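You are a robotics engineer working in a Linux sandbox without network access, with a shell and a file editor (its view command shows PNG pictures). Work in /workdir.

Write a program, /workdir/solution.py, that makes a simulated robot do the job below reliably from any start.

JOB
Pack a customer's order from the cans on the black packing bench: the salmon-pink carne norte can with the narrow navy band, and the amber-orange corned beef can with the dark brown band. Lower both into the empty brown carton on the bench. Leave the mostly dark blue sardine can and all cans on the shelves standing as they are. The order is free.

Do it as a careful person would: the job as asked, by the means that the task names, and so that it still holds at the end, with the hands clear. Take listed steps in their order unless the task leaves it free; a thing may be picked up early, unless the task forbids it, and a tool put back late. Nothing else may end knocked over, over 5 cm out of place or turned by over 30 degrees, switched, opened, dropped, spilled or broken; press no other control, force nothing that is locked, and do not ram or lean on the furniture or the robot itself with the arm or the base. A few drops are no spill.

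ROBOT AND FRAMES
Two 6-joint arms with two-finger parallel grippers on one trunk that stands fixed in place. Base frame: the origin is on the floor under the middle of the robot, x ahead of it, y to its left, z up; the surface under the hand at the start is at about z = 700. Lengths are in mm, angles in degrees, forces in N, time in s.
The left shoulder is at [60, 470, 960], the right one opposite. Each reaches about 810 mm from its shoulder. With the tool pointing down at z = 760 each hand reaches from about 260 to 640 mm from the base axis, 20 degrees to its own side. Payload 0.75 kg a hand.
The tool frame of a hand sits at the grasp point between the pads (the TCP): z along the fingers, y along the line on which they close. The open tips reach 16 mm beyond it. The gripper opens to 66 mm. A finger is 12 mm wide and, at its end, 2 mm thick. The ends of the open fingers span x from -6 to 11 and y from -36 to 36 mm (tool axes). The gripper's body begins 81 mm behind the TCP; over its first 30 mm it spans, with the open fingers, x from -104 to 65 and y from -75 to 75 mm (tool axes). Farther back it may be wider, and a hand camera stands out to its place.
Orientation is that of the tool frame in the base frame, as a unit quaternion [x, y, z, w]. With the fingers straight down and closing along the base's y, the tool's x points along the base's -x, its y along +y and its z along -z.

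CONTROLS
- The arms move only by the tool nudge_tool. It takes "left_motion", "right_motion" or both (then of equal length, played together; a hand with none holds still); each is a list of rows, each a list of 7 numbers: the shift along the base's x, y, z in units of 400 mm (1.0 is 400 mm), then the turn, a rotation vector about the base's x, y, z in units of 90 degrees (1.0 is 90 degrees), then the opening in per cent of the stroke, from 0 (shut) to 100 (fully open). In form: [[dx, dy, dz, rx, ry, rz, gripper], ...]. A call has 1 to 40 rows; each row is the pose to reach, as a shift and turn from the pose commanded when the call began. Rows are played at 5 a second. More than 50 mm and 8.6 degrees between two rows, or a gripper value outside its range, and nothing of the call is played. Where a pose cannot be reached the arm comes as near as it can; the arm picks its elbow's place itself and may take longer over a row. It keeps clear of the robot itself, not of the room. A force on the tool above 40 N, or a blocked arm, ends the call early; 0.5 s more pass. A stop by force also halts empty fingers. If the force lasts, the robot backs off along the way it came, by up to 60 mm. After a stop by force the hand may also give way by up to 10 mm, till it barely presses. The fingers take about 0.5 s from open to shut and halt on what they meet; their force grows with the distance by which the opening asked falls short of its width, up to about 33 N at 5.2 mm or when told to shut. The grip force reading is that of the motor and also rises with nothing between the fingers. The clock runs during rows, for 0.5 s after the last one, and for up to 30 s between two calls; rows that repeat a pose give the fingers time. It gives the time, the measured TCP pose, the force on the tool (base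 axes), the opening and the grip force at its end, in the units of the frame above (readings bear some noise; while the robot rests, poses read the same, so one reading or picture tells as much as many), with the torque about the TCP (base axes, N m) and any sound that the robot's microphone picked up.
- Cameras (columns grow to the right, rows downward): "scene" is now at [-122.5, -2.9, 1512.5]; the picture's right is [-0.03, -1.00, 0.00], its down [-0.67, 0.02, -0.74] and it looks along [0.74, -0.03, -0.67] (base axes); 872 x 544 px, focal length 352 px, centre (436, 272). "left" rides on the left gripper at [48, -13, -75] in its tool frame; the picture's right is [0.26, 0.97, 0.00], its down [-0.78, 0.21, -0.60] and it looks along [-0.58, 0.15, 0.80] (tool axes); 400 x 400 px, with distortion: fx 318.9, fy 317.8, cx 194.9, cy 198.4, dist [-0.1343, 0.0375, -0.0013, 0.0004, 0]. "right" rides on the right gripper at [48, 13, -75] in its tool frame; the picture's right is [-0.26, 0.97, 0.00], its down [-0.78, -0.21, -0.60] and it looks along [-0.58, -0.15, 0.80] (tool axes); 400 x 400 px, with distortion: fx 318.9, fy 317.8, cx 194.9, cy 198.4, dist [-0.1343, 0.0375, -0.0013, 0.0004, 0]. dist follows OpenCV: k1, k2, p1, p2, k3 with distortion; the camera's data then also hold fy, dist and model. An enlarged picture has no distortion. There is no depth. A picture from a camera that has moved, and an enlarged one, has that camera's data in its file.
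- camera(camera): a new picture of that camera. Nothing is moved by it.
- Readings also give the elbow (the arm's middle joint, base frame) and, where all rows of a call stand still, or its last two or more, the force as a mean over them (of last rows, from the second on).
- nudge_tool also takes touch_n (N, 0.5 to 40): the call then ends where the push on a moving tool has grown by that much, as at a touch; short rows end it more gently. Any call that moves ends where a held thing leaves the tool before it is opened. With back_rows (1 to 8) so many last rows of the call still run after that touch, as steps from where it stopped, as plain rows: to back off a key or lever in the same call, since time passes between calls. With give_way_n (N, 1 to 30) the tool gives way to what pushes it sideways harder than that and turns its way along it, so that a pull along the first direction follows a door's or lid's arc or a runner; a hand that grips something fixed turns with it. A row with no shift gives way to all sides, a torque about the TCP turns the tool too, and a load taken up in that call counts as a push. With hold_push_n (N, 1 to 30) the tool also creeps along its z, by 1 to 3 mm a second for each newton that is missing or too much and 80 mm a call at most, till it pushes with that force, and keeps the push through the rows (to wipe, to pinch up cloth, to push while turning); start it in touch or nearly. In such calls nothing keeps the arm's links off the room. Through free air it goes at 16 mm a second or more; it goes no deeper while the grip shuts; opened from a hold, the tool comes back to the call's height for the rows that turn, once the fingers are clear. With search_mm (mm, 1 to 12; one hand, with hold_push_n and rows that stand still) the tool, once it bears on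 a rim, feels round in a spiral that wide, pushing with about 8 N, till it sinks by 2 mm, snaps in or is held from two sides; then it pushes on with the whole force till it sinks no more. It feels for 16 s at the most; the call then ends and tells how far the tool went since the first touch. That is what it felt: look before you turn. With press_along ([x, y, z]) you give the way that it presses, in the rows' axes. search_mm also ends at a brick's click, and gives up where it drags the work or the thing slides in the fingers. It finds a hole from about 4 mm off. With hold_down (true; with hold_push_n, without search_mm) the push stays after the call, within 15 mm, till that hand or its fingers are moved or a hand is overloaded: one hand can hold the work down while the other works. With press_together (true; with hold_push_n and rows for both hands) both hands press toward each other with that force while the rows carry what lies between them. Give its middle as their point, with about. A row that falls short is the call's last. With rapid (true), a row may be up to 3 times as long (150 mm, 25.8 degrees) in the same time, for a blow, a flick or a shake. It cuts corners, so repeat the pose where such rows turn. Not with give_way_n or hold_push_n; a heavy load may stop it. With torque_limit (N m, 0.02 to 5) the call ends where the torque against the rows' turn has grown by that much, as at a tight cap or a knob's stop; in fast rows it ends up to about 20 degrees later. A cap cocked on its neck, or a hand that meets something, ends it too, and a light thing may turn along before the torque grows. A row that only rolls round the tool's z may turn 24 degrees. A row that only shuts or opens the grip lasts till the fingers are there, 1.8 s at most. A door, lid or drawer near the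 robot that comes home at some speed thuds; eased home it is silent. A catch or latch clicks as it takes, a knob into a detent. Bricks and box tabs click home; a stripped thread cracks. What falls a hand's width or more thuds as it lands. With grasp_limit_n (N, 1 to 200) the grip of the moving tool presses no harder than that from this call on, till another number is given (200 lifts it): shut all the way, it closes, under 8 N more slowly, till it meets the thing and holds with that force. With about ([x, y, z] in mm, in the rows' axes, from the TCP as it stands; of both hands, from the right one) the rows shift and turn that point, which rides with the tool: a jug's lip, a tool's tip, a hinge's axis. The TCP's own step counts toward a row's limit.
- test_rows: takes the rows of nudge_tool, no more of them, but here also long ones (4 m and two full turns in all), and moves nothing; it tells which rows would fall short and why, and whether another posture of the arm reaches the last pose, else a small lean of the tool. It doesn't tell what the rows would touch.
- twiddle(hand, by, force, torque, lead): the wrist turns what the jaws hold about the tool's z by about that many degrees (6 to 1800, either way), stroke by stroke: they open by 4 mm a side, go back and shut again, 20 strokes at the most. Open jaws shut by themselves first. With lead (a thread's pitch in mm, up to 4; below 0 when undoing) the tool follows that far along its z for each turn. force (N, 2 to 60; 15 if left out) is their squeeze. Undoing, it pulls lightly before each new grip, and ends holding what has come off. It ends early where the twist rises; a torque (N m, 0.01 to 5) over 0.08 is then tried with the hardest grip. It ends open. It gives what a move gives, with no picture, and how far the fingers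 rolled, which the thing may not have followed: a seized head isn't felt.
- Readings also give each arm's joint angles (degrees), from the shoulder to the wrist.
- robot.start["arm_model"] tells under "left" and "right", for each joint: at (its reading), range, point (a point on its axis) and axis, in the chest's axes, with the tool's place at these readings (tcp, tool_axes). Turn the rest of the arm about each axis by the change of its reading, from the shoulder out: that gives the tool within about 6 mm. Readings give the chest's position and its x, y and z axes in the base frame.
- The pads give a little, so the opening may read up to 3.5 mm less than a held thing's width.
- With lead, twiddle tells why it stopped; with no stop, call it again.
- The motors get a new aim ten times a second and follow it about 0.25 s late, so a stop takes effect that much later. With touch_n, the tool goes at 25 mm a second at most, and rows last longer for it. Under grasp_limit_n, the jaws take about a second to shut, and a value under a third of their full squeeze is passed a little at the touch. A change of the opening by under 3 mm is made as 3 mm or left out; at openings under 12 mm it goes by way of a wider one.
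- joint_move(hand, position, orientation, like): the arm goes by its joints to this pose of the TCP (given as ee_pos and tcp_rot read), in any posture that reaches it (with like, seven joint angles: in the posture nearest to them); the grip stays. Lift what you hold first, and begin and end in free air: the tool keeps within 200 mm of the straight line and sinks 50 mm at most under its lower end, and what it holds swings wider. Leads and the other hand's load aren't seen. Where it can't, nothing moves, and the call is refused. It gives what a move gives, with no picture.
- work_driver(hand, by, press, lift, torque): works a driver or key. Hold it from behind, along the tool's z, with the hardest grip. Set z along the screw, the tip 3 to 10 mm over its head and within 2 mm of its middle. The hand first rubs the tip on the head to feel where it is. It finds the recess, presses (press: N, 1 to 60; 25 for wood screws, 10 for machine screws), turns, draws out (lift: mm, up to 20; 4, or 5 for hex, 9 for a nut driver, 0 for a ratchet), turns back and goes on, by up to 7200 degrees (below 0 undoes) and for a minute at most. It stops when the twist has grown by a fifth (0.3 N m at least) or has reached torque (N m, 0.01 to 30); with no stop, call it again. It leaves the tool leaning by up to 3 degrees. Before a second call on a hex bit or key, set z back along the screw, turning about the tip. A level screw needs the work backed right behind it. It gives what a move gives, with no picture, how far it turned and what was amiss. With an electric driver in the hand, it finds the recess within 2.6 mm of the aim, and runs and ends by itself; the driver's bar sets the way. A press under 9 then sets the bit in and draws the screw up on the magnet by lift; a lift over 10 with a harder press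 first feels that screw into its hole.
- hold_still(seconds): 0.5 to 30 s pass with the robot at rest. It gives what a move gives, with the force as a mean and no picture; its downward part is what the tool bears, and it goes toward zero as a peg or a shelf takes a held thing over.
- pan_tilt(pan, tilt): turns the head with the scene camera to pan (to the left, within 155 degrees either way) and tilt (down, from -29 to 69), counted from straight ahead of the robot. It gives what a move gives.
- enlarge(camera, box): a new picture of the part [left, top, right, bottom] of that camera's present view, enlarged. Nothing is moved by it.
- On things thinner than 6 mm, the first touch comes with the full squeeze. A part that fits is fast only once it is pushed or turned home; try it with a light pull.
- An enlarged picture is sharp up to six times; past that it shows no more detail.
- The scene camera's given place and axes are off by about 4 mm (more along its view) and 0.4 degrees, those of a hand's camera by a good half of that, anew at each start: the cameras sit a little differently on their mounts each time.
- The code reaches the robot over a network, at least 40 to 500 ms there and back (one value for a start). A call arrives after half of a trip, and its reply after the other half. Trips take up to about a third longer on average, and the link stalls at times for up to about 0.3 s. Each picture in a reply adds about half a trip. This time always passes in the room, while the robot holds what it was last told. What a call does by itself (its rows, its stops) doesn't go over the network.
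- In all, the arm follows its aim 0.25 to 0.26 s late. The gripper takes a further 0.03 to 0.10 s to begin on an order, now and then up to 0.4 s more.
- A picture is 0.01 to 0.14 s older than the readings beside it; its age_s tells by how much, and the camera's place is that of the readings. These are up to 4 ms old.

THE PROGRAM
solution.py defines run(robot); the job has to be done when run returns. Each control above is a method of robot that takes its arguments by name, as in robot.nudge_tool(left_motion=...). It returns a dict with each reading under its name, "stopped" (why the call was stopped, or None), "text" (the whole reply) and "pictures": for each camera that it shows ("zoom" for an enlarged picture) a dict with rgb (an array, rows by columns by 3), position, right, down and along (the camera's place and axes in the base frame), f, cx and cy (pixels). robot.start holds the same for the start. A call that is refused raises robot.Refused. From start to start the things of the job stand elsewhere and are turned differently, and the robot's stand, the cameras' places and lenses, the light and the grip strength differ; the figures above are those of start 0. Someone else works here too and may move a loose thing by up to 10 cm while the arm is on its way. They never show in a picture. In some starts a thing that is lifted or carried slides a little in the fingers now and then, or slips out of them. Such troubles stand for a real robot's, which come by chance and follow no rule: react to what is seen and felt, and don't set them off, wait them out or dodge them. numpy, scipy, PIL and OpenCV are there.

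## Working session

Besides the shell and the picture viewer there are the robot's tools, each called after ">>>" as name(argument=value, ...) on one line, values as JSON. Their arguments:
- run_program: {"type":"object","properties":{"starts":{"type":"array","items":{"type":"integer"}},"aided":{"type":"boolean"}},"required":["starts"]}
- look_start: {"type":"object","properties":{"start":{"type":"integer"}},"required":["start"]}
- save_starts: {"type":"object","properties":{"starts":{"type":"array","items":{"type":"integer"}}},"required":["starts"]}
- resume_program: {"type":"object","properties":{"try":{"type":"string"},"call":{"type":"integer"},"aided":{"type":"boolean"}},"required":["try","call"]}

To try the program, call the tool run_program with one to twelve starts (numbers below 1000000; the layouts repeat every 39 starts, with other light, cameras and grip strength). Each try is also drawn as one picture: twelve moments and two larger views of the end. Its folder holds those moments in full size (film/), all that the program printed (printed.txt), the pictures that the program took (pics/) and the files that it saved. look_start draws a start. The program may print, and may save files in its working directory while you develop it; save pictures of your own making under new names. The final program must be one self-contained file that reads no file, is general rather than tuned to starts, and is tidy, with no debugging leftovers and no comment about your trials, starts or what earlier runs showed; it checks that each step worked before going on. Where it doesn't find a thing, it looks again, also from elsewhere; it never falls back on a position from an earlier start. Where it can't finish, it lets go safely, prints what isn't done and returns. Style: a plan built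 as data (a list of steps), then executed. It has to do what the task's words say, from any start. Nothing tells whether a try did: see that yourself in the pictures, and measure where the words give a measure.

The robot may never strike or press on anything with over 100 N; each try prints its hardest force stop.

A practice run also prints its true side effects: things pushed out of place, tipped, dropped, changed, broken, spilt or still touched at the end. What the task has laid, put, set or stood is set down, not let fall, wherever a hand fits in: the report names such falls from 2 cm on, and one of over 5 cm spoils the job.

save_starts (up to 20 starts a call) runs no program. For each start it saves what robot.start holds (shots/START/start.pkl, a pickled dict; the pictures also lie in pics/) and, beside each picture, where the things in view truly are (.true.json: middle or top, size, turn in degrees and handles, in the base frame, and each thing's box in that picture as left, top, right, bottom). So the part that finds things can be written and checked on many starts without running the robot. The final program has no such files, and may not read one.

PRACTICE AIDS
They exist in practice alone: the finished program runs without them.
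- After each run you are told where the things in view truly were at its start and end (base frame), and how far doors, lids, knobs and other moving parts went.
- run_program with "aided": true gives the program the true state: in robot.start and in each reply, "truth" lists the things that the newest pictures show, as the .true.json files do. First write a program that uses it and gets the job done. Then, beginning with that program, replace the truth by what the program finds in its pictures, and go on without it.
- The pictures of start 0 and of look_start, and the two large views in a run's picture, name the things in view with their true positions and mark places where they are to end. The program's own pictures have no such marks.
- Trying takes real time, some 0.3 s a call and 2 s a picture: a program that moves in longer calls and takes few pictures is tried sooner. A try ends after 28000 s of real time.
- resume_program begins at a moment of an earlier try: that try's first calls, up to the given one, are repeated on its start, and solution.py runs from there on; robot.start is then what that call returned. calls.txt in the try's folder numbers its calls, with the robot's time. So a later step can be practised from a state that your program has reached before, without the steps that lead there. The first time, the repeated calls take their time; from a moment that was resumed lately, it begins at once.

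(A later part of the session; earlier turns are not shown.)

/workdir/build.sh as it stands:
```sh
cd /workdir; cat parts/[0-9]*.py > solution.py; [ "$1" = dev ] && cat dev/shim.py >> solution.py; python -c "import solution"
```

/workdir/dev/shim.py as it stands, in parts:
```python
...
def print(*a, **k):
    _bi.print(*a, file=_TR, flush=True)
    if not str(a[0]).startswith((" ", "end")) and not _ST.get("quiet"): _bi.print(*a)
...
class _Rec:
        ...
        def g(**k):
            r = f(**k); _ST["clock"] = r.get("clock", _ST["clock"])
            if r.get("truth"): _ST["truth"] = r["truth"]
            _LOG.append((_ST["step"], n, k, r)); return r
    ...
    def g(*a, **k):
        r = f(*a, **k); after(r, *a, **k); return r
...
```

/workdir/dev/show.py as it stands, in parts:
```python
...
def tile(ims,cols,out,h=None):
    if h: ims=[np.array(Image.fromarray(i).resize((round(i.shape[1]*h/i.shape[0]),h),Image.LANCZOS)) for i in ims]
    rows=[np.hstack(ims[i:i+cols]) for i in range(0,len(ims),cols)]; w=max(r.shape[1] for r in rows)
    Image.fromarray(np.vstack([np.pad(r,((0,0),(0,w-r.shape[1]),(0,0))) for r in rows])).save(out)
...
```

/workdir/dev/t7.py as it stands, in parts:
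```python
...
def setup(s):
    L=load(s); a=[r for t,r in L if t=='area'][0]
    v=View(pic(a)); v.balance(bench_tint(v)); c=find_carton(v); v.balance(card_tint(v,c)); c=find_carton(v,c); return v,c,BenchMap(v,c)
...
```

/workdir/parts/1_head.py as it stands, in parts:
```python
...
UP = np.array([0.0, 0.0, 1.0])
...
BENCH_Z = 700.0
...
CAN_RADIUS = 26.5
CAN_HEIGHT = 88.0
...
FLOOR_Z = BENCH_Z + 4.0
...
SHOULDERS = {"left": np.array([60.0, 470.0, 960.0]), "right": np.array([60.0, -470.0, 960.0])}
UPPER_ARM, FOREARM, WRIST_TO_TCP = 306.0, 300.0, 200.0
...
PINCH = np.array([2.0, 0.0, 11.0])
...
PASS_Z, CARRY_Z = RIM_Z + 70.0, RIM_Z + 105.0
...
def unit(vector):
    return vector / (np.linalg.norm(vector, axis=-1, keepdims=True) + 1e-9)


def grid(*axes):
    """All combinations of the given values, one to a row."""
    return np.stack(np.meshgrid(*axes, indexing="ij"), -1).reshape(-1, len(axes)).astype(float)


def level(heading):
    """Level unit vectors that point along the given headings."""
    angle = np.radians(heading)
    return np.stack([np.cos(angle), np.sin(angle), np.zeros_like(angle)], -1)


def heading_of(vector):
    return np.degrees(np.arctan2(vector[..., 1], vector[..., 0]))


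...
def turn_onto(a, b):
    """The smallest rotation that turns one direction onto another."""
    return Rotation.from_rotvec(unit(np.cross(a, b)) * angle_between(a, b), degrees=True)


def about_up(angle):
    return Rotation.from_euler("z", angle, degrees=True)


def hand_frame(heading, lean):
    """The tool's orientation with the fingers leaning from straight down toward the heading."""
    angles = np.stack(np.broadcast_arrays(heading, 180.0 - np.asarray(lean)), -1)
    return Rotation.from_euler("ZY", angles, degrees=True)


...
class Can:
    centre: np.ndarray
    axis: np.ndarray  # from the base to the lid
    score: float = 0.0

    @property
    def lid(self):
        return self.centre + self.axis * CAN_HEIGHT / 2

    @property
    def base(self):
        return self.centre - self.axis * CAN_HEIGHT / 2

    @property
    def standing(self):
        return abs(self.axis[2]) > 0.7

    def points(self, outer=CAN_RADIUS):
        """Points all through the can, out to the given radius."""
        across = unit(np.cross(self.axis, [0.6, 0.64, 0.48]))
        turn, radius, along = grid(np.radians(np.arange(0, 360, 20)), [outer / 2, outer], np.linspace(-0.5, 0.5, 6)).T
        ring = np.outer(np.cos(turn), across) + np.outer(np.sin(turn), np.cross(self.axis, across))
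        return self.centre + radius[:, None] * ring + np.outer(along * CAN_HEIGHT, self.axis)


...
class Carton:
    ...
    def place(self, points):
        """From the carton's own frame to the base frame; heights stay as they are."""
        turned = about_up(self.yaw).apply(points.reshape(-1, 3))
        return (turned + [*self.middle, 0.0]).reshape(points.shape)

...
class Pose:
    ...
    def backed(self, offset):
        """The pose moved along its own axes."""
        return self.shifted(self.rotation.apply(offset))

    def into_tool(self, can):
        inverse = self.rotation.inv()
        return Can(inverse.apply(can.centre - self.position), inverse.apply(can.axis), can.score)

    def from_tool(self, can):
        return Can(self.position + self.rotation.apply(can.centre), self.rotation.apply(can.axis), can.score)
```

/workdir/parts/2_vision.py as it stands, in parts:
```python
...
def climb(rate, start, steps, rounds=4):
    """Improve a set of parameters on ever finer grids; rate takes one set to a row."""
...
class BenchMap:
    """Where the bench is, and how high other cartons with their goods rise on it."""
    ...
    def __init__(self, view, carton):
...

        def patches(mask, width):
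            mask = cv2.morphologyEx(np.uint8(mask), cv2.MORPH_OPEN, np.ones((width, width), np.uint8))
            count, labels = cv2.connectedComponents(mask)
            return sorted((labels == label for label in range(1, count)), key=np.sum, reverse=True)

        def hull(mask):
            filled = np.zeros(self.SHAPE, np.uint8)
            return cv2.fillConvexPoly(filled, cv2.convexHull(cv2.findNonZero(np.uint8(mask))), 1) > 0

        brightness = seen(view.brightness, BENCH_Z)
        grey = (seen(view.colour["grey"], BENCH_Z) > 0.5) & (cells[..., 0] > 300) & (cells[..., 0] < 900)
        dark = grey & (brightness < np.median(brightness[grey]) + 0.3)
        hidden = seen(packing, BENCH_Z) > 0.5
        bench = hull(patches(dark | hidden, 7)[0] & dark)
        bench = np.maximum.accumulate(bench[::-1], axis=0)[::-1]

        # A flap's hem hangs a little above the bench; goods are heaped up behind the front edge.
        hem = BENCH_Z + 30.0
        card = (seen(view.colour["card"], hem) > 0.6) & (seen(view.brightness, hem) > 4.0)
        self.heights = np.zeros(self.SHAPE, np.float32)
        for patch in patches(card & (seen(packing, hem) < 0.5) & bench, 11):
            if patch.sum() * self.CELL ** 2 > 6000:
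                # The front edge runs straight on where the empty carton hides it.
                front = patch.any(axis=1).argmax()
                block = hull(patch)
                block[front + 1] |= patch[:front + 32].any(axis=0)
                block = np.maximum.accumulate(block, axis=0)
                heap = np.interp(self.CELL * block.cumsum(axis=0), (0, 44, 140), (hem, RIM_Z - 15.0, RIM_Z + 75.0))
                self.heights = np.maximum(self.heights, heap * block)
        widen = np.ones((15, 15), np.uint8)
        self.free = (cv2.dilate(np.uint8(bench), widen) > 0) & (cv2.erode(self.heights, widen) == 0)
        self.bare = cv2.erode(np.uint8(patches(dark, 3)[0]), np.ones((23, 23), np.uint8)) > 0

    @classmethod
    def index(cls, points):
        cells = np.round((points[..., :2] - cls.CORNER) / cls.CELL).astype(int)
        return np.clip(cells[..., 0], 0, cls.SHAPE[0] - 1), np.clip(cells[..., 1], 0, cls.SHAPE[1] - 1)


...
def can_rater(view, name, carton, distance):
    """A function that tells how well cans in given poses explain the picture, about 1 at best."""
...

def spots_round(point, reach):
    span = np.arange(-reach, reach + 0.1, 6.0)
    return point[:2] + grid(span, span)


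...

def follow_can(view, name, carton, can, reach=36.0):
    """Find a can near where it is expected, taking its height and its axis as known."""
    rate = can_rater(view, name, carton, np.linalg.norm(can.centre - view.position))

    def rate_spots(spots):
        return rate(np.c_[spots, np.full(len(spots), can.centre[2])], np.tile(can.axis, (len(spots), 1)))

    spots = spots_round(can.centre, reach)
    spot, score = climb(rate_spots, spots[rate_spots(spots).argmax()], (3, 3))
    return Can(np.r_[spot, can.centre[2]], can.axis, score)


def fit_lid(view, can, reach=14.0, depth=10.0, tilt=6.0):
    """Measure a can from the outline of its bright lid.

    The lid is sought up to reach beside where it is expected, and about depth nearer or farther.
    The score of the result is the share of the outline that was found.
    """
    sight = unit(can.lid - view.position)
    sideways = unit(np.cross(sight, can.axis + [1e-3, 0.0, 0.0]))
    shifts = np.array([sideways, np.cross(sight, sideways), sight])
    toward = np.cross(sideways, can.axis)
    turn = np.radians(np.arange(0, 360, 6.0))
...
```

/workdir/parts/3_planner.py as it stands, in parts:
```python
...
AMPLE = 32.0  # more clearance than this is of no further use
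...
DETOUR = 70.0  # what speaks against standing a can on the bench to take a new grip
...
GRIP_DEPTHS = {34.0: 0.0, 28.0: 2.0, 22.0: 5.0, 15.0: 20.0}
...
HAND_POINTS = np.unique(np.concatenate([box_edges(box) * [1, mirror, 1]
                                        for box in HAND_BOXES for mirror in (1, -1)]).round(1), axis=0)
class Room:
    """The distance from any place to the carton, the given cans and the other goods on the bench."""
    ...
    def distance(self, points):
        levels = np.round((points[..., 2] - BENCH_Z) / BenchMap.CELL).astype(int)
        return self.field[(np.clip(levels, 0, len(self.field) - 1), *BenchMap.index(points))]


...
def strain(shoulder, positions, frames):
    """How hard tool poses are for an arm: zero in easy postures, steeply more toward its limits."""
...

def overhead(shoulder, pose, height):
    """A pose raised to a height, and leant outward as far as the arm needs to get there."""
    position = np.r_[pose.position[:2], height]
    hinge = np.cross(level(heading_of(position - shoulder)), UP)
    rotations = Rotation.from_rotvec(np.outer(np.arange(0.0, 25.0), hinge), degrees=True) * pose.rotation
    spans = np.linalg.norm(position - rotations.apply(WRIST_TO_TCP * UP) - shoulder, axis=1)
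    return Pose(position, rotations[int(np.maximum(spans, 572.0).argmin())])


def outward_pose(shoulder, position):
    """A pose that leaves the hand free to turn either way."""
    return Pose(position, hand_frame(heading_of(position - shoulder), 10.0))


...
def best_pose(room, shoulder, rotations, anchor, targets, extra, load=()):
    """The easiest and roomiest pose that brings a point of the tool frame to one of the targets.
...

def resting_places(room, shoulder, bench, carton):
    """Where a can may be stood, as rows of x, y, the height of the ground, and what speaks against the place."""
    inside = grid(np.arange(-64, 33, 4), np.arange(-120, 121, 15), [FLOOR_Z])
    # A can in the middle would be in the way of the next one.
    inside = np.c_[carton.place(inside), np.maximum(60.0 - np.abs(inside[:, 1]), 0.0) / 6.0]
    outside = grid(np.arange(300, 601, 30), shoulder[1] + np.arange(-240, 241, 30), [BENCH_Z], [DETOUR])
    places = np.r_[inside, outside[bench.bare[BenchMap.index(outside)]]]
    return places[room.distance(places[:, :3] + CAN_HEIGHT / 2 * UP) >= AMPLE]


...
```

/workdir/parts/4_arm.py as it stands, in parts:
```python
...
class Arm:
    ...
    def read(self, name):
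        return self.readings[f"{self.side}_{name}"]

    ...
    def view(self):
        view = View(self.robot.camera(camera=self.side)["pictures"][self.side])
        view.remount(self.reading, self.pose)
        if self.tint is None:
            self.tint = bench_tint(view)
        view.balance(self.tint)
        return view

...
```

View /workdir/pics/a.png

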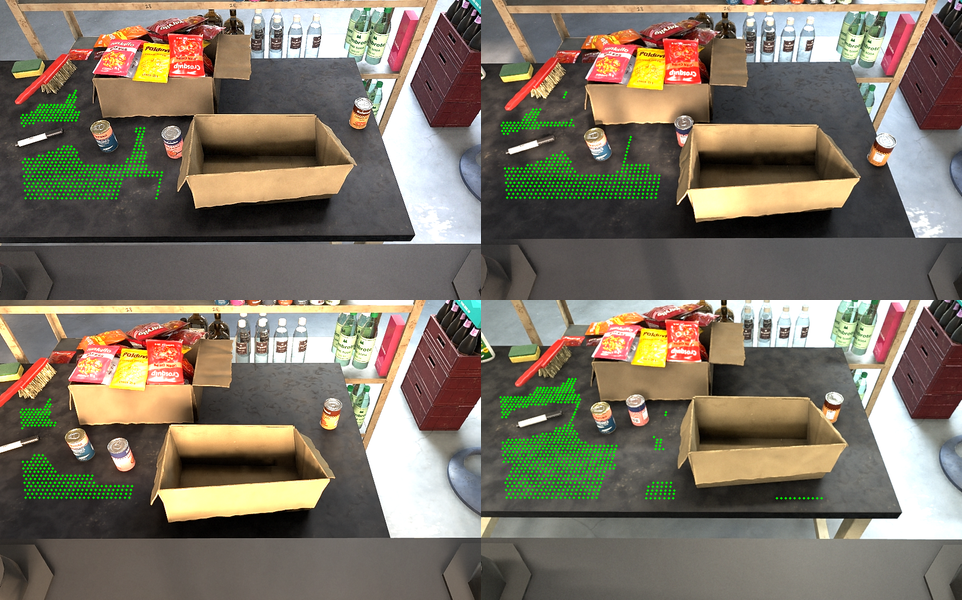

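```bash
cd /workdir; python - <<'E'
def sub(p,*pairs):
    p='/workdir/parts/'+p; s=open(p).read()
    for a,b in pairs:
        assert a in s,a
        s=s.replace(a,b)
    open(p,'w').write(s)
def cut(p,a,b,new):
    p='/workdir/parts/'+p; s=open(p).read(); i=s.index(a); j=s.index(b,i) if b else len(s)
    open(p,'w').write(s[:i]+new+s[j:])

cut('1_head.py',"    @property\n    def base","    def points(",'''    @property
    def standing(self):
        return abs(self.axis[2]) > 0.7

    @property
    def half_height(self):
        return CAN_HEIGHT / 2 if self.standing else CAN_RADIUS

    @property
    def foot(self):
        return self.centre - self.half_height * UP

''')
sub('2_vision.py',("""        dark = grey & (brightness < np.median(brightness[grey]) + 0.3)
""","""        lighter = brightness - np.median(brightness[grey])
        dark = grey & (lighter < 0.3)
"""),("""        bench = np.maximum.accumulate(bench[::-1], axis=0)[::-1]
""","""        self.inner = ~grown(~bench, 40.0)
        self.cluttered = grown(opened(~hidden & ~(grey & (lighter < 0.7)), 3) & bench, 44.0)
        bench = np.maximum.accumulate(bench[::-1], axis=0)[::-1]
"""),("""        def patches(mask, width):
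            mask = cv2.morphologyEx(np.uint8(mask), cv2.MORPH_OPEN, np.ones((width, width), np.uint8))
            count, labels = cv2.connectedComponents(mask)
""","""        def grown(mask, distance):
            return cv2.distanceTransform(np.uint8(~mask), cv2.DIST_L2, 5) * self.CELL <= distance

        def opened(mask, width):
            return cv2.morphologyEx(np.uint8(mask), cv2.MORPH_OPEN, np.ones((width, width), np.uint8)) > 0

        def patches(mask, width):
            count, labels = cv2.connectedComponents(np.uint8(opened(mask, width)))
"""))
cut('2_vision.py',"        widen = np.ones((15, 15)","\n    @classmethod","""        self.free = grown(bench, 28.0) & grown(self.heights == 0, 28.0)
""")
cut('2_vision.py',"def follow_can(","\n\ndef fit_lid",'''def follow_can(view, name, carton, can, reach=36.0):
    """Find a can by its colours near where it is expected, taking its height as known."""
    rate = can_rater(view, name, carton, np.linalg.norm(can.centre - view.position))

    def placed(poses):
        return np.c_[poses[:, :2], np.full(len(poses), can.centre[2])], about_up(poses[:, 2:]).apply(can.axis)

    poses = np.pad(spots_round(can.centre, reach), ((0, 0), (0, 1)))
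    start = poses[rate(*placed(poses)).argmax()]
    pose, score = climb(lambda trials: rate(*placed(trials)), start, (3, 3, 0 if can.standing else 4))
    return Can(*(part[0] for part in placed(pose[None])), score)
''')

cut('3_planner.py',"def overhead(","\n\ndef outward_pose",'''def overhead(shoulder, pose, height):
    """A pose raised to a height, and leant outward as far as the arm needs to get there."""
    position = np.r_[pose.position[:2], height]
    hinge = np.cross(level(heading_of(position - shoulder)), UP)
    rotations = Rotation.from_rotvec(np.outer(np.arange(0.0, 25.0), hinge), degrees=True) * pose.rotation
    spans = np.linalg.norm(position - rotations.apply(WRIST_TO_TCP * UP) - shoulder, axis=1)
    easy = np.clip(np.linalg.norm(pose.backed(-WRIST_TO_TCP * UP).position - shoulder) + 1.0, 572.0, 588.0)
    return Pose(position, rotations[int(np.maximum(spans, easy).argmin())])
''')
cut('3_planner.py',"def resting_places(",None,'''def resting_places(room, bench, carton, origin):
    """Where a can from the origin may be put: rows of x, y, the ground's height, and what speaks against it."""
    inside = grid(np.arange(-64, 33, 4), np.arange(-120, 121, 15), [FLOOR_Z])
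    # A can in the middle would be in the way of the next one.
    inside = np.c_[carton.place(inside), np.maximum(60.0 - np.abs(inside[:, 1]), 0.0) / 6.0]
    outside = spots_round(origin, 200.0, step=25.0)
    away, cells = np.linalg.norm(outside - origin[:2], axis=1), BenchMap.index(outside)
    usable = bench.inner[cells] & (~bench.cluttered[cells] | (away < 100.0)) & (carton.depth(outside) < 0.0)
    places = np.r_[inside, np.c_[outside, np.full(len(outside), BENCH_Z), DETOUR + away / 40.0][usable]]
    return places[room.distance(places[:, :3] + CAN_HEIGHT / 2 * UP) >= AMPLE]


def plan_set_down(room, shoulder, places, rotation, held, turn=5.0):
    """The best pose that puts a can, held as given in the tool frame, on one of the places.

    A can that is held across is laid on the bench, turned so that the next grip can stand it up.
    """
    turns = about_up(np.arange(-120.0, 121.0, turn)[:, None])
    axis = rotation.apply(held.axis)
    if held.axis[2] < -0.5:
        # The can may come nearer to a wall than the hand: it does not have to pass the rim there.
        return best_pose(room, shoulder, turns * turn_onto(axis, UP) * rotation, held.centre,
                         places[:, :3] + CAN_HEIGHT / 2 * UP, places[:, 3], [held.points(CAN_RADIUS - 8.0)])
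    rotation = hand_frame(heading_of(np.cross(rotation.apply([0.0, 1.0, 0.0]), UP)), 0.0)
    axis = rotation.apply(held.axis)
    rotations = turns * turn_onto(axis, axis * [1.0, 1.0, 0.0]) * rotation
    places = places[places[:, 2] == BENCH_Z]
    targets = places[:, :3] + CAN_RADIUS * UP
    headings = np.repeat(heading_of(rotations.apply(held.axis)), len(targets))
    next_grip = np.min([strain(shoulder, np.tile(targets, (len(rotations), 1)), frames.as_matrix())
                        for frames in (hand_frame(headings, -35.0), hand_frame(headings + 180.0, 35.0))], axis=0)
    room_for_it = Can(held.centre + 80.0 * held.axis, held.axis).points()
    return best_pose(room, shoulder, rotations, held.centre, targets,
                     places[:, 3] + DETOUR + next_grip.reshape(len(rotations), -1), [held.points(), room_for_it])


def in_fingers(grip, can):
    """A can in the tool frame once the pads have closed on it and squared it up."""
    held = grip.into_tool(can)
    pinched = held.centre + held.axis * ((PINCH - held.centre) @ held.axis)
    axis = unit(held.axis * [1.0, 0.0, 1.0])
    return Can(pinched * [1.0, 0.0, 1.0] + axis * ((held.centre - pinched) @ held.axis), axis)


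def grip_options(can):
    """Sets of grips that hold a can alike: their rotations, the point to pinch, and what speaks against each."""
    if can.standing:
        headings, rolls = grid(np.arange(0.0, 360.0, 5.0), (-10.0, 0.0, 10.0)).T
        for lean, (depth, shallow) in itertools.product(range(0, 56, 5), GRIP_DEPTHS.items()):
            rotations = hand_frame(headings, lean) * Rotation.from_euler("x", rolls[:, None], degrees=True)
            yield rotations, can.lid - depth * can.axis, shallow + (lean / 20.0) ** 2 + 2.0 * np.abs(rolls)
    else:
        rolls = np.arange(-24.0, 25.0, 6.0)
        rolled = Rotation.from_rotvec(np.outer(rolls, can.axis), degrees=True)
        for about, lean, along in itertools.product((0.0, 180.0), range(-50, 51, 5), (-12.0, 0.0, 12.0, 24.0)):
            rotations = rolled * hand_frame(heading_of(can.axis) + about, lean)
            yield rotations, can.centre + along * can.axis - 3.0 * UP, abs(along) / 4.0 + (rolls / 6.0) ** 2


def plan_grip(room, shoulder, places, can, failed):
    """The grip on a can that does best both where it is and where it is to go, unlike those that have failed."""
    grips = []
    for rotations, point, extra in grip_options(can):
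        for rotation in failed:
            extra = extra + np.maximum(30.0 - np.degrees((rotations * rotation.inv()).magnitude()), 0.0)
        grips.append(best_pose(room, shoulder, rotations, PINCH, point[None], extra[:, None]))
    best = None
    for grip in sorted(filter(None, grips), key=lambda grip: grip.cost):
        if best and grip.cost >= best.cost:
            break
        set_down = plan_set_down(room, shoulder, places[::3], grip.pose.rotation, in_fingers(grip.pose, can), turn=15.0)
        if set_down and (best is None or grip.cost + set_down.cost < best.cost):
            best = replace(grip, cost=grip.cost + set_down.cost)
    return best


def passing_height(room, start, end, held):
    """The lowest height of the TCP at which the hand and its can have a free way from over one pose to over another."""
    shares = np.linspace(0.0, 1.0, 16)[:, None]
    turn = (end.rotation * start.rotation.inv()).as_rotvec()
    frames = (Rotation.from_rotvec(shares * turn) * start.rotation).as_matrix()
    points = np.r_[HAND_POINTS, held.points()] @ frames.transpose(0, 2, 1)
    points += ((start.position + shares * (end.position - start.position)) * [1.0, 1.0, 0.0])[:, None]
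    heights = np.arange(BENCH_Z + 50.0 - points[..., 2].min(), CARRY_Z, 15.0)
    return next((height for height in heights if room.distance(points + (height - 20.0) * UP).min() >= 24.0), CARRY_Z)


''')
sub('2_vision.py',("""def spots_round(point, reach):
    span = np.arange(-reach, reach + 0.1, 6.0)""","""def spots_round(point, reach, step=6.0):
    span = np.arange(-reach, reach + 0.1, step)"""))
E
python -c "
import scipy; print(scipy.__version__)"; sh build.sh; cat > dev/t15.py <<'E'
import sys,time; sys.path[:0]=['dev','.']
from t5 import *
rng=np.random.default_rng(int(sys.argv[1]))
for s in (2,11,3,18,1,9):
  v,c,B=setup(s); sard=Can(np.r_[c.middle+[114,460],744],UP)
  for side in ('left','right')*2:
    room=Room(B,c,[sard]); sh=SHOULDERS[side]
    while 1:
        rel=np.array([rng.uniform(20,200),rng.uniform(200,400)]) if side=='left' else np.array([rng.uniform(20,250),rng.uniform(-355,-220)])
        a=rng.uniform(-180,180); k=Can(np.r_[c.middle+rel,726.5],level(np.array(a)))
        if room.distance(k.points()).min()>0: break
    out='%2d %s rel %s lid %4.0f:'%(s,side[0],rel.round(),a); t0=time.time()
    for step in range(3):
        P=resting_places(room,B,c,k.centre); g=plan_grip(room,sh,P,k,[])
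        if g is None: out+=' NONE'; break
        h=in_fingers(g.pose,k); d=plan_set_down(room,sh,P,g.pose.rotation,h); k=d.pose.from_tool(h); M=g.pose.rotation.as_matrix()
        out+=' | l%.0f r%.0f clr%.0f c%.0f ->%s %s clr%.0f z%.0f'%(np.degrees(np.arctan2(-M[2,0],-M[2,2])),np.degrees(np.arcsin(M[2,1])),g.clearance,g.cost-d.cost,'up' if k.standing else 'lie',(k.centre[:2]-c.middle).round(),d.clearance,passing_height(room,g.pose,d.pose,h))
        if c.depth(k.centre)>0 or k.standing: break
    print(out,'%.0fs'%(time.time()-t0))
E
python dev/t15.py 0
```

```text
1.16.1
 2 l rel [135. 254.] lid -165: | l10 r-18 clr15 c31 ->lie [110. 354.] clr27 z785 | l35 r6 clr20 c33 ->up [-15. 404.] clr27 z833 4s
 2 r rel [ 160. -257.] lid   16: | l5 r-0 clr28 c1 ->lie [  60. -332.] clr28 z785 | l-45 r6 clr19 c17 ->up [-15. 120.] clr4 z965 3s
 2 l rel [ 52. 373.] lid   15: | l0 r-0 clr26 c2 ->lie [ 27. 373.] clr28 z784 | l-35 r12 clr15 c23 ->up [102. 548.] clr31 z876 6s
 2 r rel [  89. -298.] lid -170: | l-10 r0 clr27 c1 ->lie [ 139. -323.] clr27 z784 | l-50 r0 clr8 c70 ->up [33. 60.] clr16 z978 4s
11 l rel [ 42. 334.] lid   53: | l40 r-12 clr14 c49 ->up [ -8. 359.] clr17 z799 2s
11 r rel [ 162. -303.] lid  179: | l-10 r-0 clr27 c1 ->lie [ 162. -303.] clr27 z784 | l-45 r0 clr22 c25 ->up [33. 60.] clr8 z978 5s
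11 l rel [144. 278.] lid -131: | l0 r-12 clr20 c18 ->lie [ 94. 353.] clr28 z800 | l35 r6 clr20 c34 ->up [ -6. 403.] clr27 z818 5s
11 r rel [ 186. -284.] lid  -68: | l-45 r12 clr16 c41 ->up [33. 60.] clr8 z978 3s
 3 l rel [107. 378.] lid  156: | l5 r24 clr12 c51 ->lie [ 57. 378.] clr28 z864 | l35 r0 clr24 c29 ->up [-68. 428.] clr27 z818 5s
 3 r rel [ 102. -278.] lid  -64: | l-35 r12 clr16 c29 ->up [ 152. -328.] clr32 z809 1s
 3 l rel [127. 268.] lid  -39: | l20 r-6 clr20 c15 ->lie [  2. 368.] clr25 z800 | l40 r0 clr23 c39 ->up [-98. 368.] clr29 z809 4s
 3 r rel [ 225. -324.] lid   44: | l25 r-12 clr17 c29 ->lie [  50. -324.] clr20 z785 | l-30 r-0 clr18 c18 ->up [  25. -324.] clr26 z815 2s
18 l rel [ 35. 367.] lid  103: | l-50 r-6 clr6 c107 ->up [32. 60.] clr16 z978 3s
18 r rel [  75. -237.] lid -159: | l-10 r18 clr0 c122 ->lie [ 150. -312.] clr27 z877 | l35 r0 clr24 c29 ->up [   0. -312.] clr27 z818 3s
18 l rel [124. 260.] lid   62: | l40 r12 clr12 c73 ->up [ -1. 360.] clr29 z839 2s
18 r rel [  44. -270.] lid  154: | l-25 r0 clr23 c6 ->lie [ 119. -320.] clr25 z888 | l40 r-0 clr23 c44 ->up [  19. -320.] clr29 z809 3s
 1 l rel [ 99. 391.] lid   -0: | l5 r12 clr4 c74 ->lie [ -1. 391.] clr28 z846 | l-45 r6 clr19 c23 ->up [-16.   0.] clr8 z976 7s
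 1 r rel [ 118. -271.] lid  178: | l10 r12 clr19 c14 ->lie [  68. -321.] clr27 z787 | l35 r0 clr24 c29 ->up [ -82. -321.] clr27 z818 2s
 1 l rel [110. 306.] lid  103: | l45 r-6 clr17 c42 ->up [-40. 381.] clr31 z815 2s
 1 r rel [ 115. -256.] lid   76: | l5 r-6 clr22 c18 ->lie [ -85. -306.] clr28 z875 | l-5 r6 clr22 c9 ->lie [-110. -306.] clr28 z814 | l-5 r6 clr23 c3 ->lie [-135. -306.] clr28 z814 3s
 9 l rel [ 47. 395.] lid  140: | l-10 r18 clr15 c25 ->lie [ 22. 395.] clr27 z816 | l-5 r0 clr28 c10 ->lie [ 22. 395.] clr28 z784 | l0 r0 clr26 c2 ->lie [ 22. 370.] clr28 z784 10s
 9 r rel [ 209. -290.] lid  -96: | l35 r-6 clr20 c36 ->up [   9. -315.] clr27 z818 1s
 9 l rel [164. 385.] lid  -84: | l-10 r24 clr8 c66 ->lie [ 39. 360.] clr27 z876 | l-35 r0 clr24 c6 ->up [ 64. 285.] clr27 z810 6s
 9 r rel [ 144. -295.] lid  155: | l35 r0 clr18 c34 ->up [ -31. -320.] clr15 z809 1s
```

```bash
cd /workdir; cat > dev/ed.py <<'E'
def sub(p,*pairs):
    p='/workdir/parts/'+p; s=open(p).read()
    for a,b in pairs:
        assert a in s,a
        s=s.replace(a,b)
    open(p,'w').write(s)
def cut(p,a,b,new):
    p='/workdir/parts/'+p; s=open(p).read(); i=s.index(a); j=s.index(b,i) if b else len(s)
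    open(p,'w').write(s[:i]+new+s[j:])
E
python - <<'E'
import sys; sys.path[:0]=['dev']
from ed import *
cut('3_planner.py',"def resting_places(","def in_fingers",'''def cheapest(choices):
    return min(filter(None, choices), key=lambda choice: choice.cost, default=None)


def carton_places(carton):
    """Where a can may stand in the carton: rows of x, y, the ground's height, and what speaks against the place."""
    spots = grid(np.arange(-64, 33, 4), np.arange(-120, 121, 15), [FLOOR_Z])
    # A can in the middle would be in the way of the next one.
    return np.c_[carton.place(spots), np.maximum(60.0 - np.abs(spots[:, 1]), 0.0) / 6.0]


def bench_places(bench, carton, origin):
    """Where a can from the origin may be put on the bench to take a new grip on it, in rows as for the carton."""
    spots = spots_round(origin, 200.0, step=25.0)
    away, cells = np.linalg.norm(spots - origin[:2], axis=1), BenchMap.index(spots)
    usable = bench.inner[cells] & (~bench.cluttered[cells] | (away < 100.0)) & (carton.depth(spots) < -60.0)
    return np.c_[spots, np.full(len(spots), BENCH_Z), DETOUR + away / 40.0][usable]


def plan_set_down(room, shoulder, places, rotation, held, turn=5.0):
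    """The best pose that puts a can, held as given in the tool frame, on one of the places."""
    turns = about_up(np.arange(-120.0, 121.0, turn)[:, None])
    if held.axis[2] > -0.5:
        return plan_lay_down(room, shoulder, places, turns, rotation, held)
    rotations = turns * turn_onto(rotation.apply(held.axis), UP) * rotation
    # The can may come nearer to a wall than the hand: it does not have to pass the rim there.
    return best_pose(room, shoulder, rotations, held.centre, places[:, :3] + CAN_HEIGHT / 2 * UP, places[:, 3],
                     [held.points(CAN_RADIUS - 8.0)])


def plan_lay_down(room, shoulder, places, turns, rotation, held):
    """The best pose that lays a can which is held across, turned so that the next grip can stand it up."""
    rotation = hand_frame(heading_of(np.cross(rotation.apply([0.0, 1.0, 0.0]), UP)), 0.0)
    axis = rotation.apply(held.axis)
    rotation = turn_onto(axis, axis * [1.0, 1.0, 0.0]) * rotation
    targets = places[:, :3] + CAN_RADIUS * UP
    choices = []
    for slanted in hand_frame(heading_of(axis) + np.array([0.0, 180.0]), np.array([-35.0, 35.0])):
        frames = np.repeat((turns * slanted).as_matrix(), len(targets), axis=0)
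        next_strain = strain(shoulder, np.tile(targets, (len(turns), 1)), frames).reshape(len(turns), -1)
        next_hand = held.centre + (rotation.inv() * slanted).apply(HAND_POINTS - PINCH)
        choices.append(best_pose(room, shoulder, turns * rotation, held.centre, targets,
                                 places[:, 3] + DETOUR + next_strain, [held.points(), next_hand[::3]]))
    return cheapest(choices)


''')
sub('3_planner.py',("""        set_down = plan_set_down(room, shoulder, places[::3], grip.pose.rotation, in_fingers(grip.pose, can), turn=15.0)
        if set_down and (best is None or grip.cost + set_down.cost < best.cost):
            best = replace(grip, cost=grip.cost + set_down.cost)
""","""        set_down = plan_set_down(room, shoulder, places[::3], grip.pose.rotation, in_fingers(grip.pose, can), turn=15.0)
        best = cheapest([best, set_down and replace(grip, cost=grip.cost + set_down.cost)])
"""),("if best and grip.cost >= best.cost:","if best and grip.cost + places[:, 3].min() >= best.cost:"))
E
sh build.sh; sed -i 's/P=resting_places(room,B,c,k.centre);/P=bench_places(B,c,k.centre); P=P[room.distance(P[:,:3]+44*UP)>=AMPLE];/' dev/t15.py; python dev/t15.py 0
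```

```text
 2 l rel [135. 254.] lid -165: | l-5 r12 clr20 c50 ->lie [ 35. 354.] clr28 z832 | l-40 r0 clr24 c8 ->up [ 60. 279.] clr31 z831 5s
 2 r rel [ 160. -257.] lid   16: | l5 r-0 clr28 c1 ->lie [  60. -332.] clr28 z785 | l-40 r-0 clr24 c8 ->up [ 135. -332.] clr31 z800 3s
 2 l rel [ 52. 373.] lid   15: | l0 r-0 clr26 c2 ->lie [ 27. 373.] clr28 z814 | l-40 r0 clr24 c5 ->up [ 52. 298.] clr31 z810 6s
 2 r rel [  89. -298.] lid -170: | l0 r0 clr26 c2 ->lie [ 139. -298.] clr28 z784 | l35 r0 clr24 c28 ->up [ -11. -323.] clr27 z818 4s
11 l rel [ 42. 334.] lid   53: | l40 r-12 clr14 c49 ->up [ -8. 359.] clr17 z799 2s
11 r rel [ 162. -303.] lid  179: | l-10 r-0 clr27 c2 ->lie [ 162. -303.] clr27 z784 | l35 r0 clr24 c31 ->up [  12. -303.] clr27 z818 6s
11 l rel [144. 278.] lid -131: | l0 r-12 clr20 c19 ->lie [ 19. 403.] clr29 z800 | l35 r6 clr20 c42 ->up [ -6. 403.] clr27 z818 5s
11 r rel [ 186. -284.] lid  -68: | l35 r-6 clr20 c43 ->up [ -14. -309.] clr27 z818 3s
 3 l rel [107. 378.] lid  156: | l5 r24 clr12 c52 ->lie [ 57. 378.] clr24 z848 | l35 r6 clr20 c30 ->up [-68. 428.] clr27 z818 7s
 3 r rel [ 102. -278.] lid  -64: | l-35 r12 clr16 c28 ->up [ 152. -328.] clr32 z809 1s
 3 l rel [127. 268.] lid  -39: | l20 r-6 clr20 c18 ->lie [  2. 418.] clr25 z829 | l-40 r0 clr24 c6 ->up [  2. 318.] clr32 z811 7s
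 3 r rel [ 225. -324.] lid   44: | l25 r-12 clr17 c40 ->lie [  75. -324.] clr20 z787 | l35 r0 clr24 c29 ->up [ -50. -299.] clr15 z838 2s
18 l rel [ 35. 367.] lid  103: | l-5 r0 clr28 c3 ->lie [ 85. 567.] clr28 z874 | l40 r-6 clr19 c38 ->up [ 35. 567.] clr29 z808 6s
18 r rel [  75. -237.] lid -159: | l0 r18 clr0 c123 ->lie [ 150. -287.] clr29 z877 | l35 r0 clr24 c31 ->up [   0. -312.] clr27 z818 3s
18 l rel [124. 260.] lid   62: | l40 r12 clr12 c73 ->up [ -1. 360.] clr29 z839 1s
18 r rel [  44. -270.] lid  154: | l-15 r6 clr21 c9 ->lie [ 144. -320.] clr26 z875 | l30 r-0 clr24 c29 ->up [ -31. -320.] clr26 z828 3s
 1 l rel [ 99. 391.] lid   -0: | l5 r12 clr4 c74 ->lie [ -1. 366.] clr28 z846 | l-35 r-0 clr24 c4 ->up [ 24. 291.] clr32 z810 8s
 1 r rel [ 118. -271.] lid  178: | l10 r12 clr19 c14 ->lie [  68. -321.] clr27 z787 | l35 r0 clr24 c29 ->up [ -82. -321.] clr27 z818 2s
 1 l rel [110. 306.] lid  103: | l45 r-6 clr17 c42 ->up [-40. 381.] clr31 z815 2s
 1 r rel [ 115. -256.] lid   76: | l15 r-6 clr22 c11 ->lie [ -85. -306.] clr13 z875 | l-45 r6 clr19 c8 ->up [  15. -281.] clr32 z840 1s
 9 l rel [ 47. 395.] lid  140: | l35 r-24 clr8 c105 ->up [ -3. 395.] clr32 z845 4s
 9 r rel [ 209. -290.] lid  -96: | l35 r-6 clr20 c34 ->up [   9. -315.] clr27 z818 1s
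 9 l rel [164. 385.] lid  -84: | l-10 r24 clr8 c67 ->lie [ 39. 360.] clr27 z876 | l-35 r-0 clr24 c5 ->up [ 64. 285.] clr27 z810 6s
 9 r rel [ 144. -295.] lid  155: | l35 r0 clr18 c33 ->up [ -31. -320.] clr15 z809 1s
```

```bash
cd /workdir; ls; wc -l parts/*; cat build.sh; cat parts/1_head.py
```

```text
build.sh
dev
mont.py
parts
pics
runs
shots
solution.py
start0
tab.py
trace.txt
  199 parts/1_head.py
  365 parts/2_vision.py
  222 parts/3_planner.py
  157 parts/4_arm.py
  281 parts/5_job.py
 1224 total
cd /workdir; cat parts/[0-9]*.py > solution.py; [ "$1" = dev ] && cat dev/shim.py >> solution.py; python -c "import solution"
"""Pack the carne norte can and the corned beef can into the empty carton.

The head camera finds the carton, the cans and what stands near them. A small
planner picks a grip that also fits into the carton. The hand camera guides the
fingers round the can and watches it until it stands on the carton's floor.
Lengths are in mm and angles in degrees, in the base frame unless told otherwise.
"""
import itertools
import math
from dataclasses import dataclass, replace

import cv2
import numpy as np
from scipy.optimize import least_squares
from scipy.spatial.transform import Rotation

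UP = np.array([0.0, 0.0, 1.0])

# ------------------------------------------------------------------ the things

BENCH_Z = 700.0
WORK_AREA = ((200.0, 830.0), (-680.0, 760.0))

CAN_RADIUS = 26.5
CAN_HEIGHT = 88.0
SEAM_HEIGHT = 3.0
CARNE_NORTE = "carne norte can"
CORNED_BEEF = "corned beef can"
SARDINES = "sardine can"
ORDER = (CARNE_NORTE, CORNED_BEEF)
# Colour of each label's main part, of the band under the lid, and of the lid.
LABELS = {CARNE_NORTE: ("salmon", "navy", "grey"),
          CORNED_BEEF: ("amber", "brown", "grey"),
          SARDINES: ("teal", "salmon", "card")}

# The carton about the middle of its floor: back left, back right, front right, front left.
FLOOR_Z = BENCH_Z + 4.0
RIM_Z = BENCH_Z + 173.0
CARTON_RIM = np.array([[68.0, 173.0], [68.0, -138.0], [-87.0, -201.0], [-119.0, 169.0]])
CARTON_FLOOR = np.array([[68.0, 166.0], [64.0, -160.0], [-68.0, -182.0], [-99.0, 164.0]])
# The lower edges of the back, right, front and left flap, which hang down outside.
CARTON_HEMS = np.array([[[104.0, 173.0, 797.0], [104.0, -138.0, 797.0]],
                        [[84.0, -188.0, 805.0], [-50.0, -234.0, 815.0]],
                        [[-116.0, -176.0, 790.0], [-152.0, 158.0, 790.0]],
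                        [[-112.0, 205.0, 795.0], [68.0, 211.0, 795.0]]])

# Colours as log(red / green) and log(blue / green) in white light, and their spread.
COLOURS = {
    "grey": (-0.01, -0.02, 0.09),
    "card": (0.17, -0.37, 0.07),
    "salmon": (0.53, -0.16, 0.11),
    "navy": (-0.05, 0.34, 0.11),
    "amber": (0.39, -0.64, 0.11),
    "brown": (0.74, -0.47, 0.13),
    "teal": (-0.45, 0.17, 0.16),
}

# ------------------------------------------------------------------- the robot

SHOULDERS = {"left": np.array([60.0, 470.0, 960.0]), "right": np.array([60.0, -470.0, 960.0])}
UPPER_ARM, FOREARM, WRIST_TO_TCP = 306.0, 300.0, 200.0
# The point of the tool frame that is brought onto a can's axis.
PINCH = np.array([2.0, 0.0, 11.0])
# About where the hand camera sits in the tool frame, and where it looks.
EYE, SIGHT = np.array([48.0, 0.0, -75.0]), np.array([-0.59, 0.0, 0.81])
# The open hand as boxes in the tool frame (x, y and z ranges), each also mirrored in y.
HAND_BOXES = (((-7, 12), (33, 40), (-5, 16)),  # finger tip
              ((-16, 18), (35, 52), (-25, -5)),  # finger
              ((-27, 28), (38, 62), (-55, -25)),  # finger root
              ((-20, 20), (40, 63), (-73, -55)),  # carriage
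              ((-20, 20), (45, 76), (-103, -72)),  # rail's end
              ((-38, 32), (-55, 55), (-103, -72)),  # rail
              ((44, 66), (-25, 25), (-98, -68)),  # hand camera
              ((-118, -62), (-22, 22), (-140, -93)),  # housing opposite the camera
              ((-30, 30), (-30, 30), (-235, -100)))  # wrist
# Heights of the TCP at which the empty hand, and the hand with a can, pass over the carton.
PASS_Z, CARRY_Z = RIM_Z + 70.0, RIM_Z + 105.0

# -------------------------------------------------------------------- geometry


def unit(vector):
    return vector / (np.linalg.norm(vector, axis=-1, keepdims=True) + 1e-9)


def grid(*axes):
    """All combinations of the given values, one to a row."""
    return np.stack(np.meshgrid(*axes, indexing="ij"), -1).reshape(-1, len(axes)).astype(float)


def level(heading):
    """Level unit vectors that point along the given headings."""
    angle = np.radians(heading)
    return np.stack([np.cos(angle), np.sin(angle), np.zeros_like(angle)], -1)


def heading_of(vector):
    return np.degrees(np.arctan2(vector[..., 1], vector[..., 0]))


def angle_between(a, b):
    return math.degrees(math.acos(np.clip(unit(a) @ unit(b), -1.0, 1.0)))


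def turn_onto(a, b):
    """The smallest rotation that turns one direction onto another."""
    return Rotation.from_rotvec(unit(np.cross(a, b)) * angle_between(a, b), degrees=True)


def about_up(angle):
    return Rotation.from_euler("z", angle, degrees=True)


def hand_frame(heading, lean):
    """The tool's orientation with the fingers leaning from straight down toward the heading."""
    angles = np.stack(np.broadcast_arrays(heading, 180.0 - np.asarray(lean)), -1)
    return Rotation.from_euler("ZY", angles, degrees=True)


@dataclass
class Can:
    centre: np.ndarray
    axis: np.ndarray  # from the base to the lid
    score: float = 0.0

    @property
    def lid(self):
        return self.centre + self.axis * CAN_HEIGHT / 2

    @property
    def standing(self):
        return abs(self.axis[2]) > 0.7

    @property
    def half_height(self):
        return CAN_HEIGHT / 2 if self.standing else CAN_RADIUS

    @property
    def foot(self):
        return self.centre - self.half_height * UP

    def points(self, outer=CAN_RADIUS):
        """Points all through the can, out to the given radius."""
        across = unit(np.cross(self.axis, [0.6, 0.64, 0.48]))
        turn, radius, along = grid(np.radians(np.arange(0, 360, 20)), [outer / 2, outer], np.linspace(-0.5, 0.5, 6)).T
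        ring = np.outer(np.cos(turn), across) + np.outer(np.sin(turn), np.cross(self.axis, across))
        return self.centre + radius[:, None] * ring + np.outer(along * CAN_HEIGHT, self.axis)


@dataclass
class Carton:
    middle: np.ndarray
    yaw: float
    score: float = 0.0

    def place(self, points):
        """From the carton's own frame to the base frame; heights stay as they are."""
        turned = about_up(self.yaw).apply(points.reshape(-1, 3))
        return (turned + [*self.middle, 0.0]).reshape(points.shape)

    def depth(self, points):
        """How far points lie inside the outline of the floor; below zero outside."""
        corners = self.place(np.c_[CARTON_FLOOR, np.zeros(4)])
        inward = unit(np.cross(np.roll(corners, -1, axis=0) - corners, UP))
        return ((points[..., None, :2] - corners[:, :2]) * inward[:, :2]).sum(-1).min(-1)


def panels(lower_edges):
    """Quadrilaterals that hang from the four sides of the carton's rim."""
    rim = np.c_[CARTON_RIM, np.full(4, RIM_Z)]
    return np.array([[rim[i], rim[(i + 1) % 4], edge[1], edge[0]] for i, edge in enumerate(lower_edges)])


CARTON_WALLS = panels([[[*CARTON_FLOOR[j % 4], BENCH_Z] for j in (i, i + 1)] for i in range(4)])
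CARTON_FLAPS = panels(CARTON_HEMS)
CARTON_PANELS = np.concatenate([CARTON_WALLS, CARTON_FLAPS])


@dataclass
class Pose:
    position: np.ndarray
    rotation: Rotation

    def shifted(self, offset):
        """The pose moved along the base's axes."""
        return Pose(self.position + offset, self.rotation)

    def backed(self, offset):
        """The pose moved along its own axes."""
        return self.shifted(self.rotation.apply(offset))

    def into_tool(self, can):
        inverse = self.rotation.inv()
        return Can(inverse.apply(can.centre - self.position), inverse.apply(can.axis), can.score)

    def from_tool(self, can):
        return Can(self.position + self.rotation.apply(can.centre), self.rotation.apply(can.axis), can.score)
```

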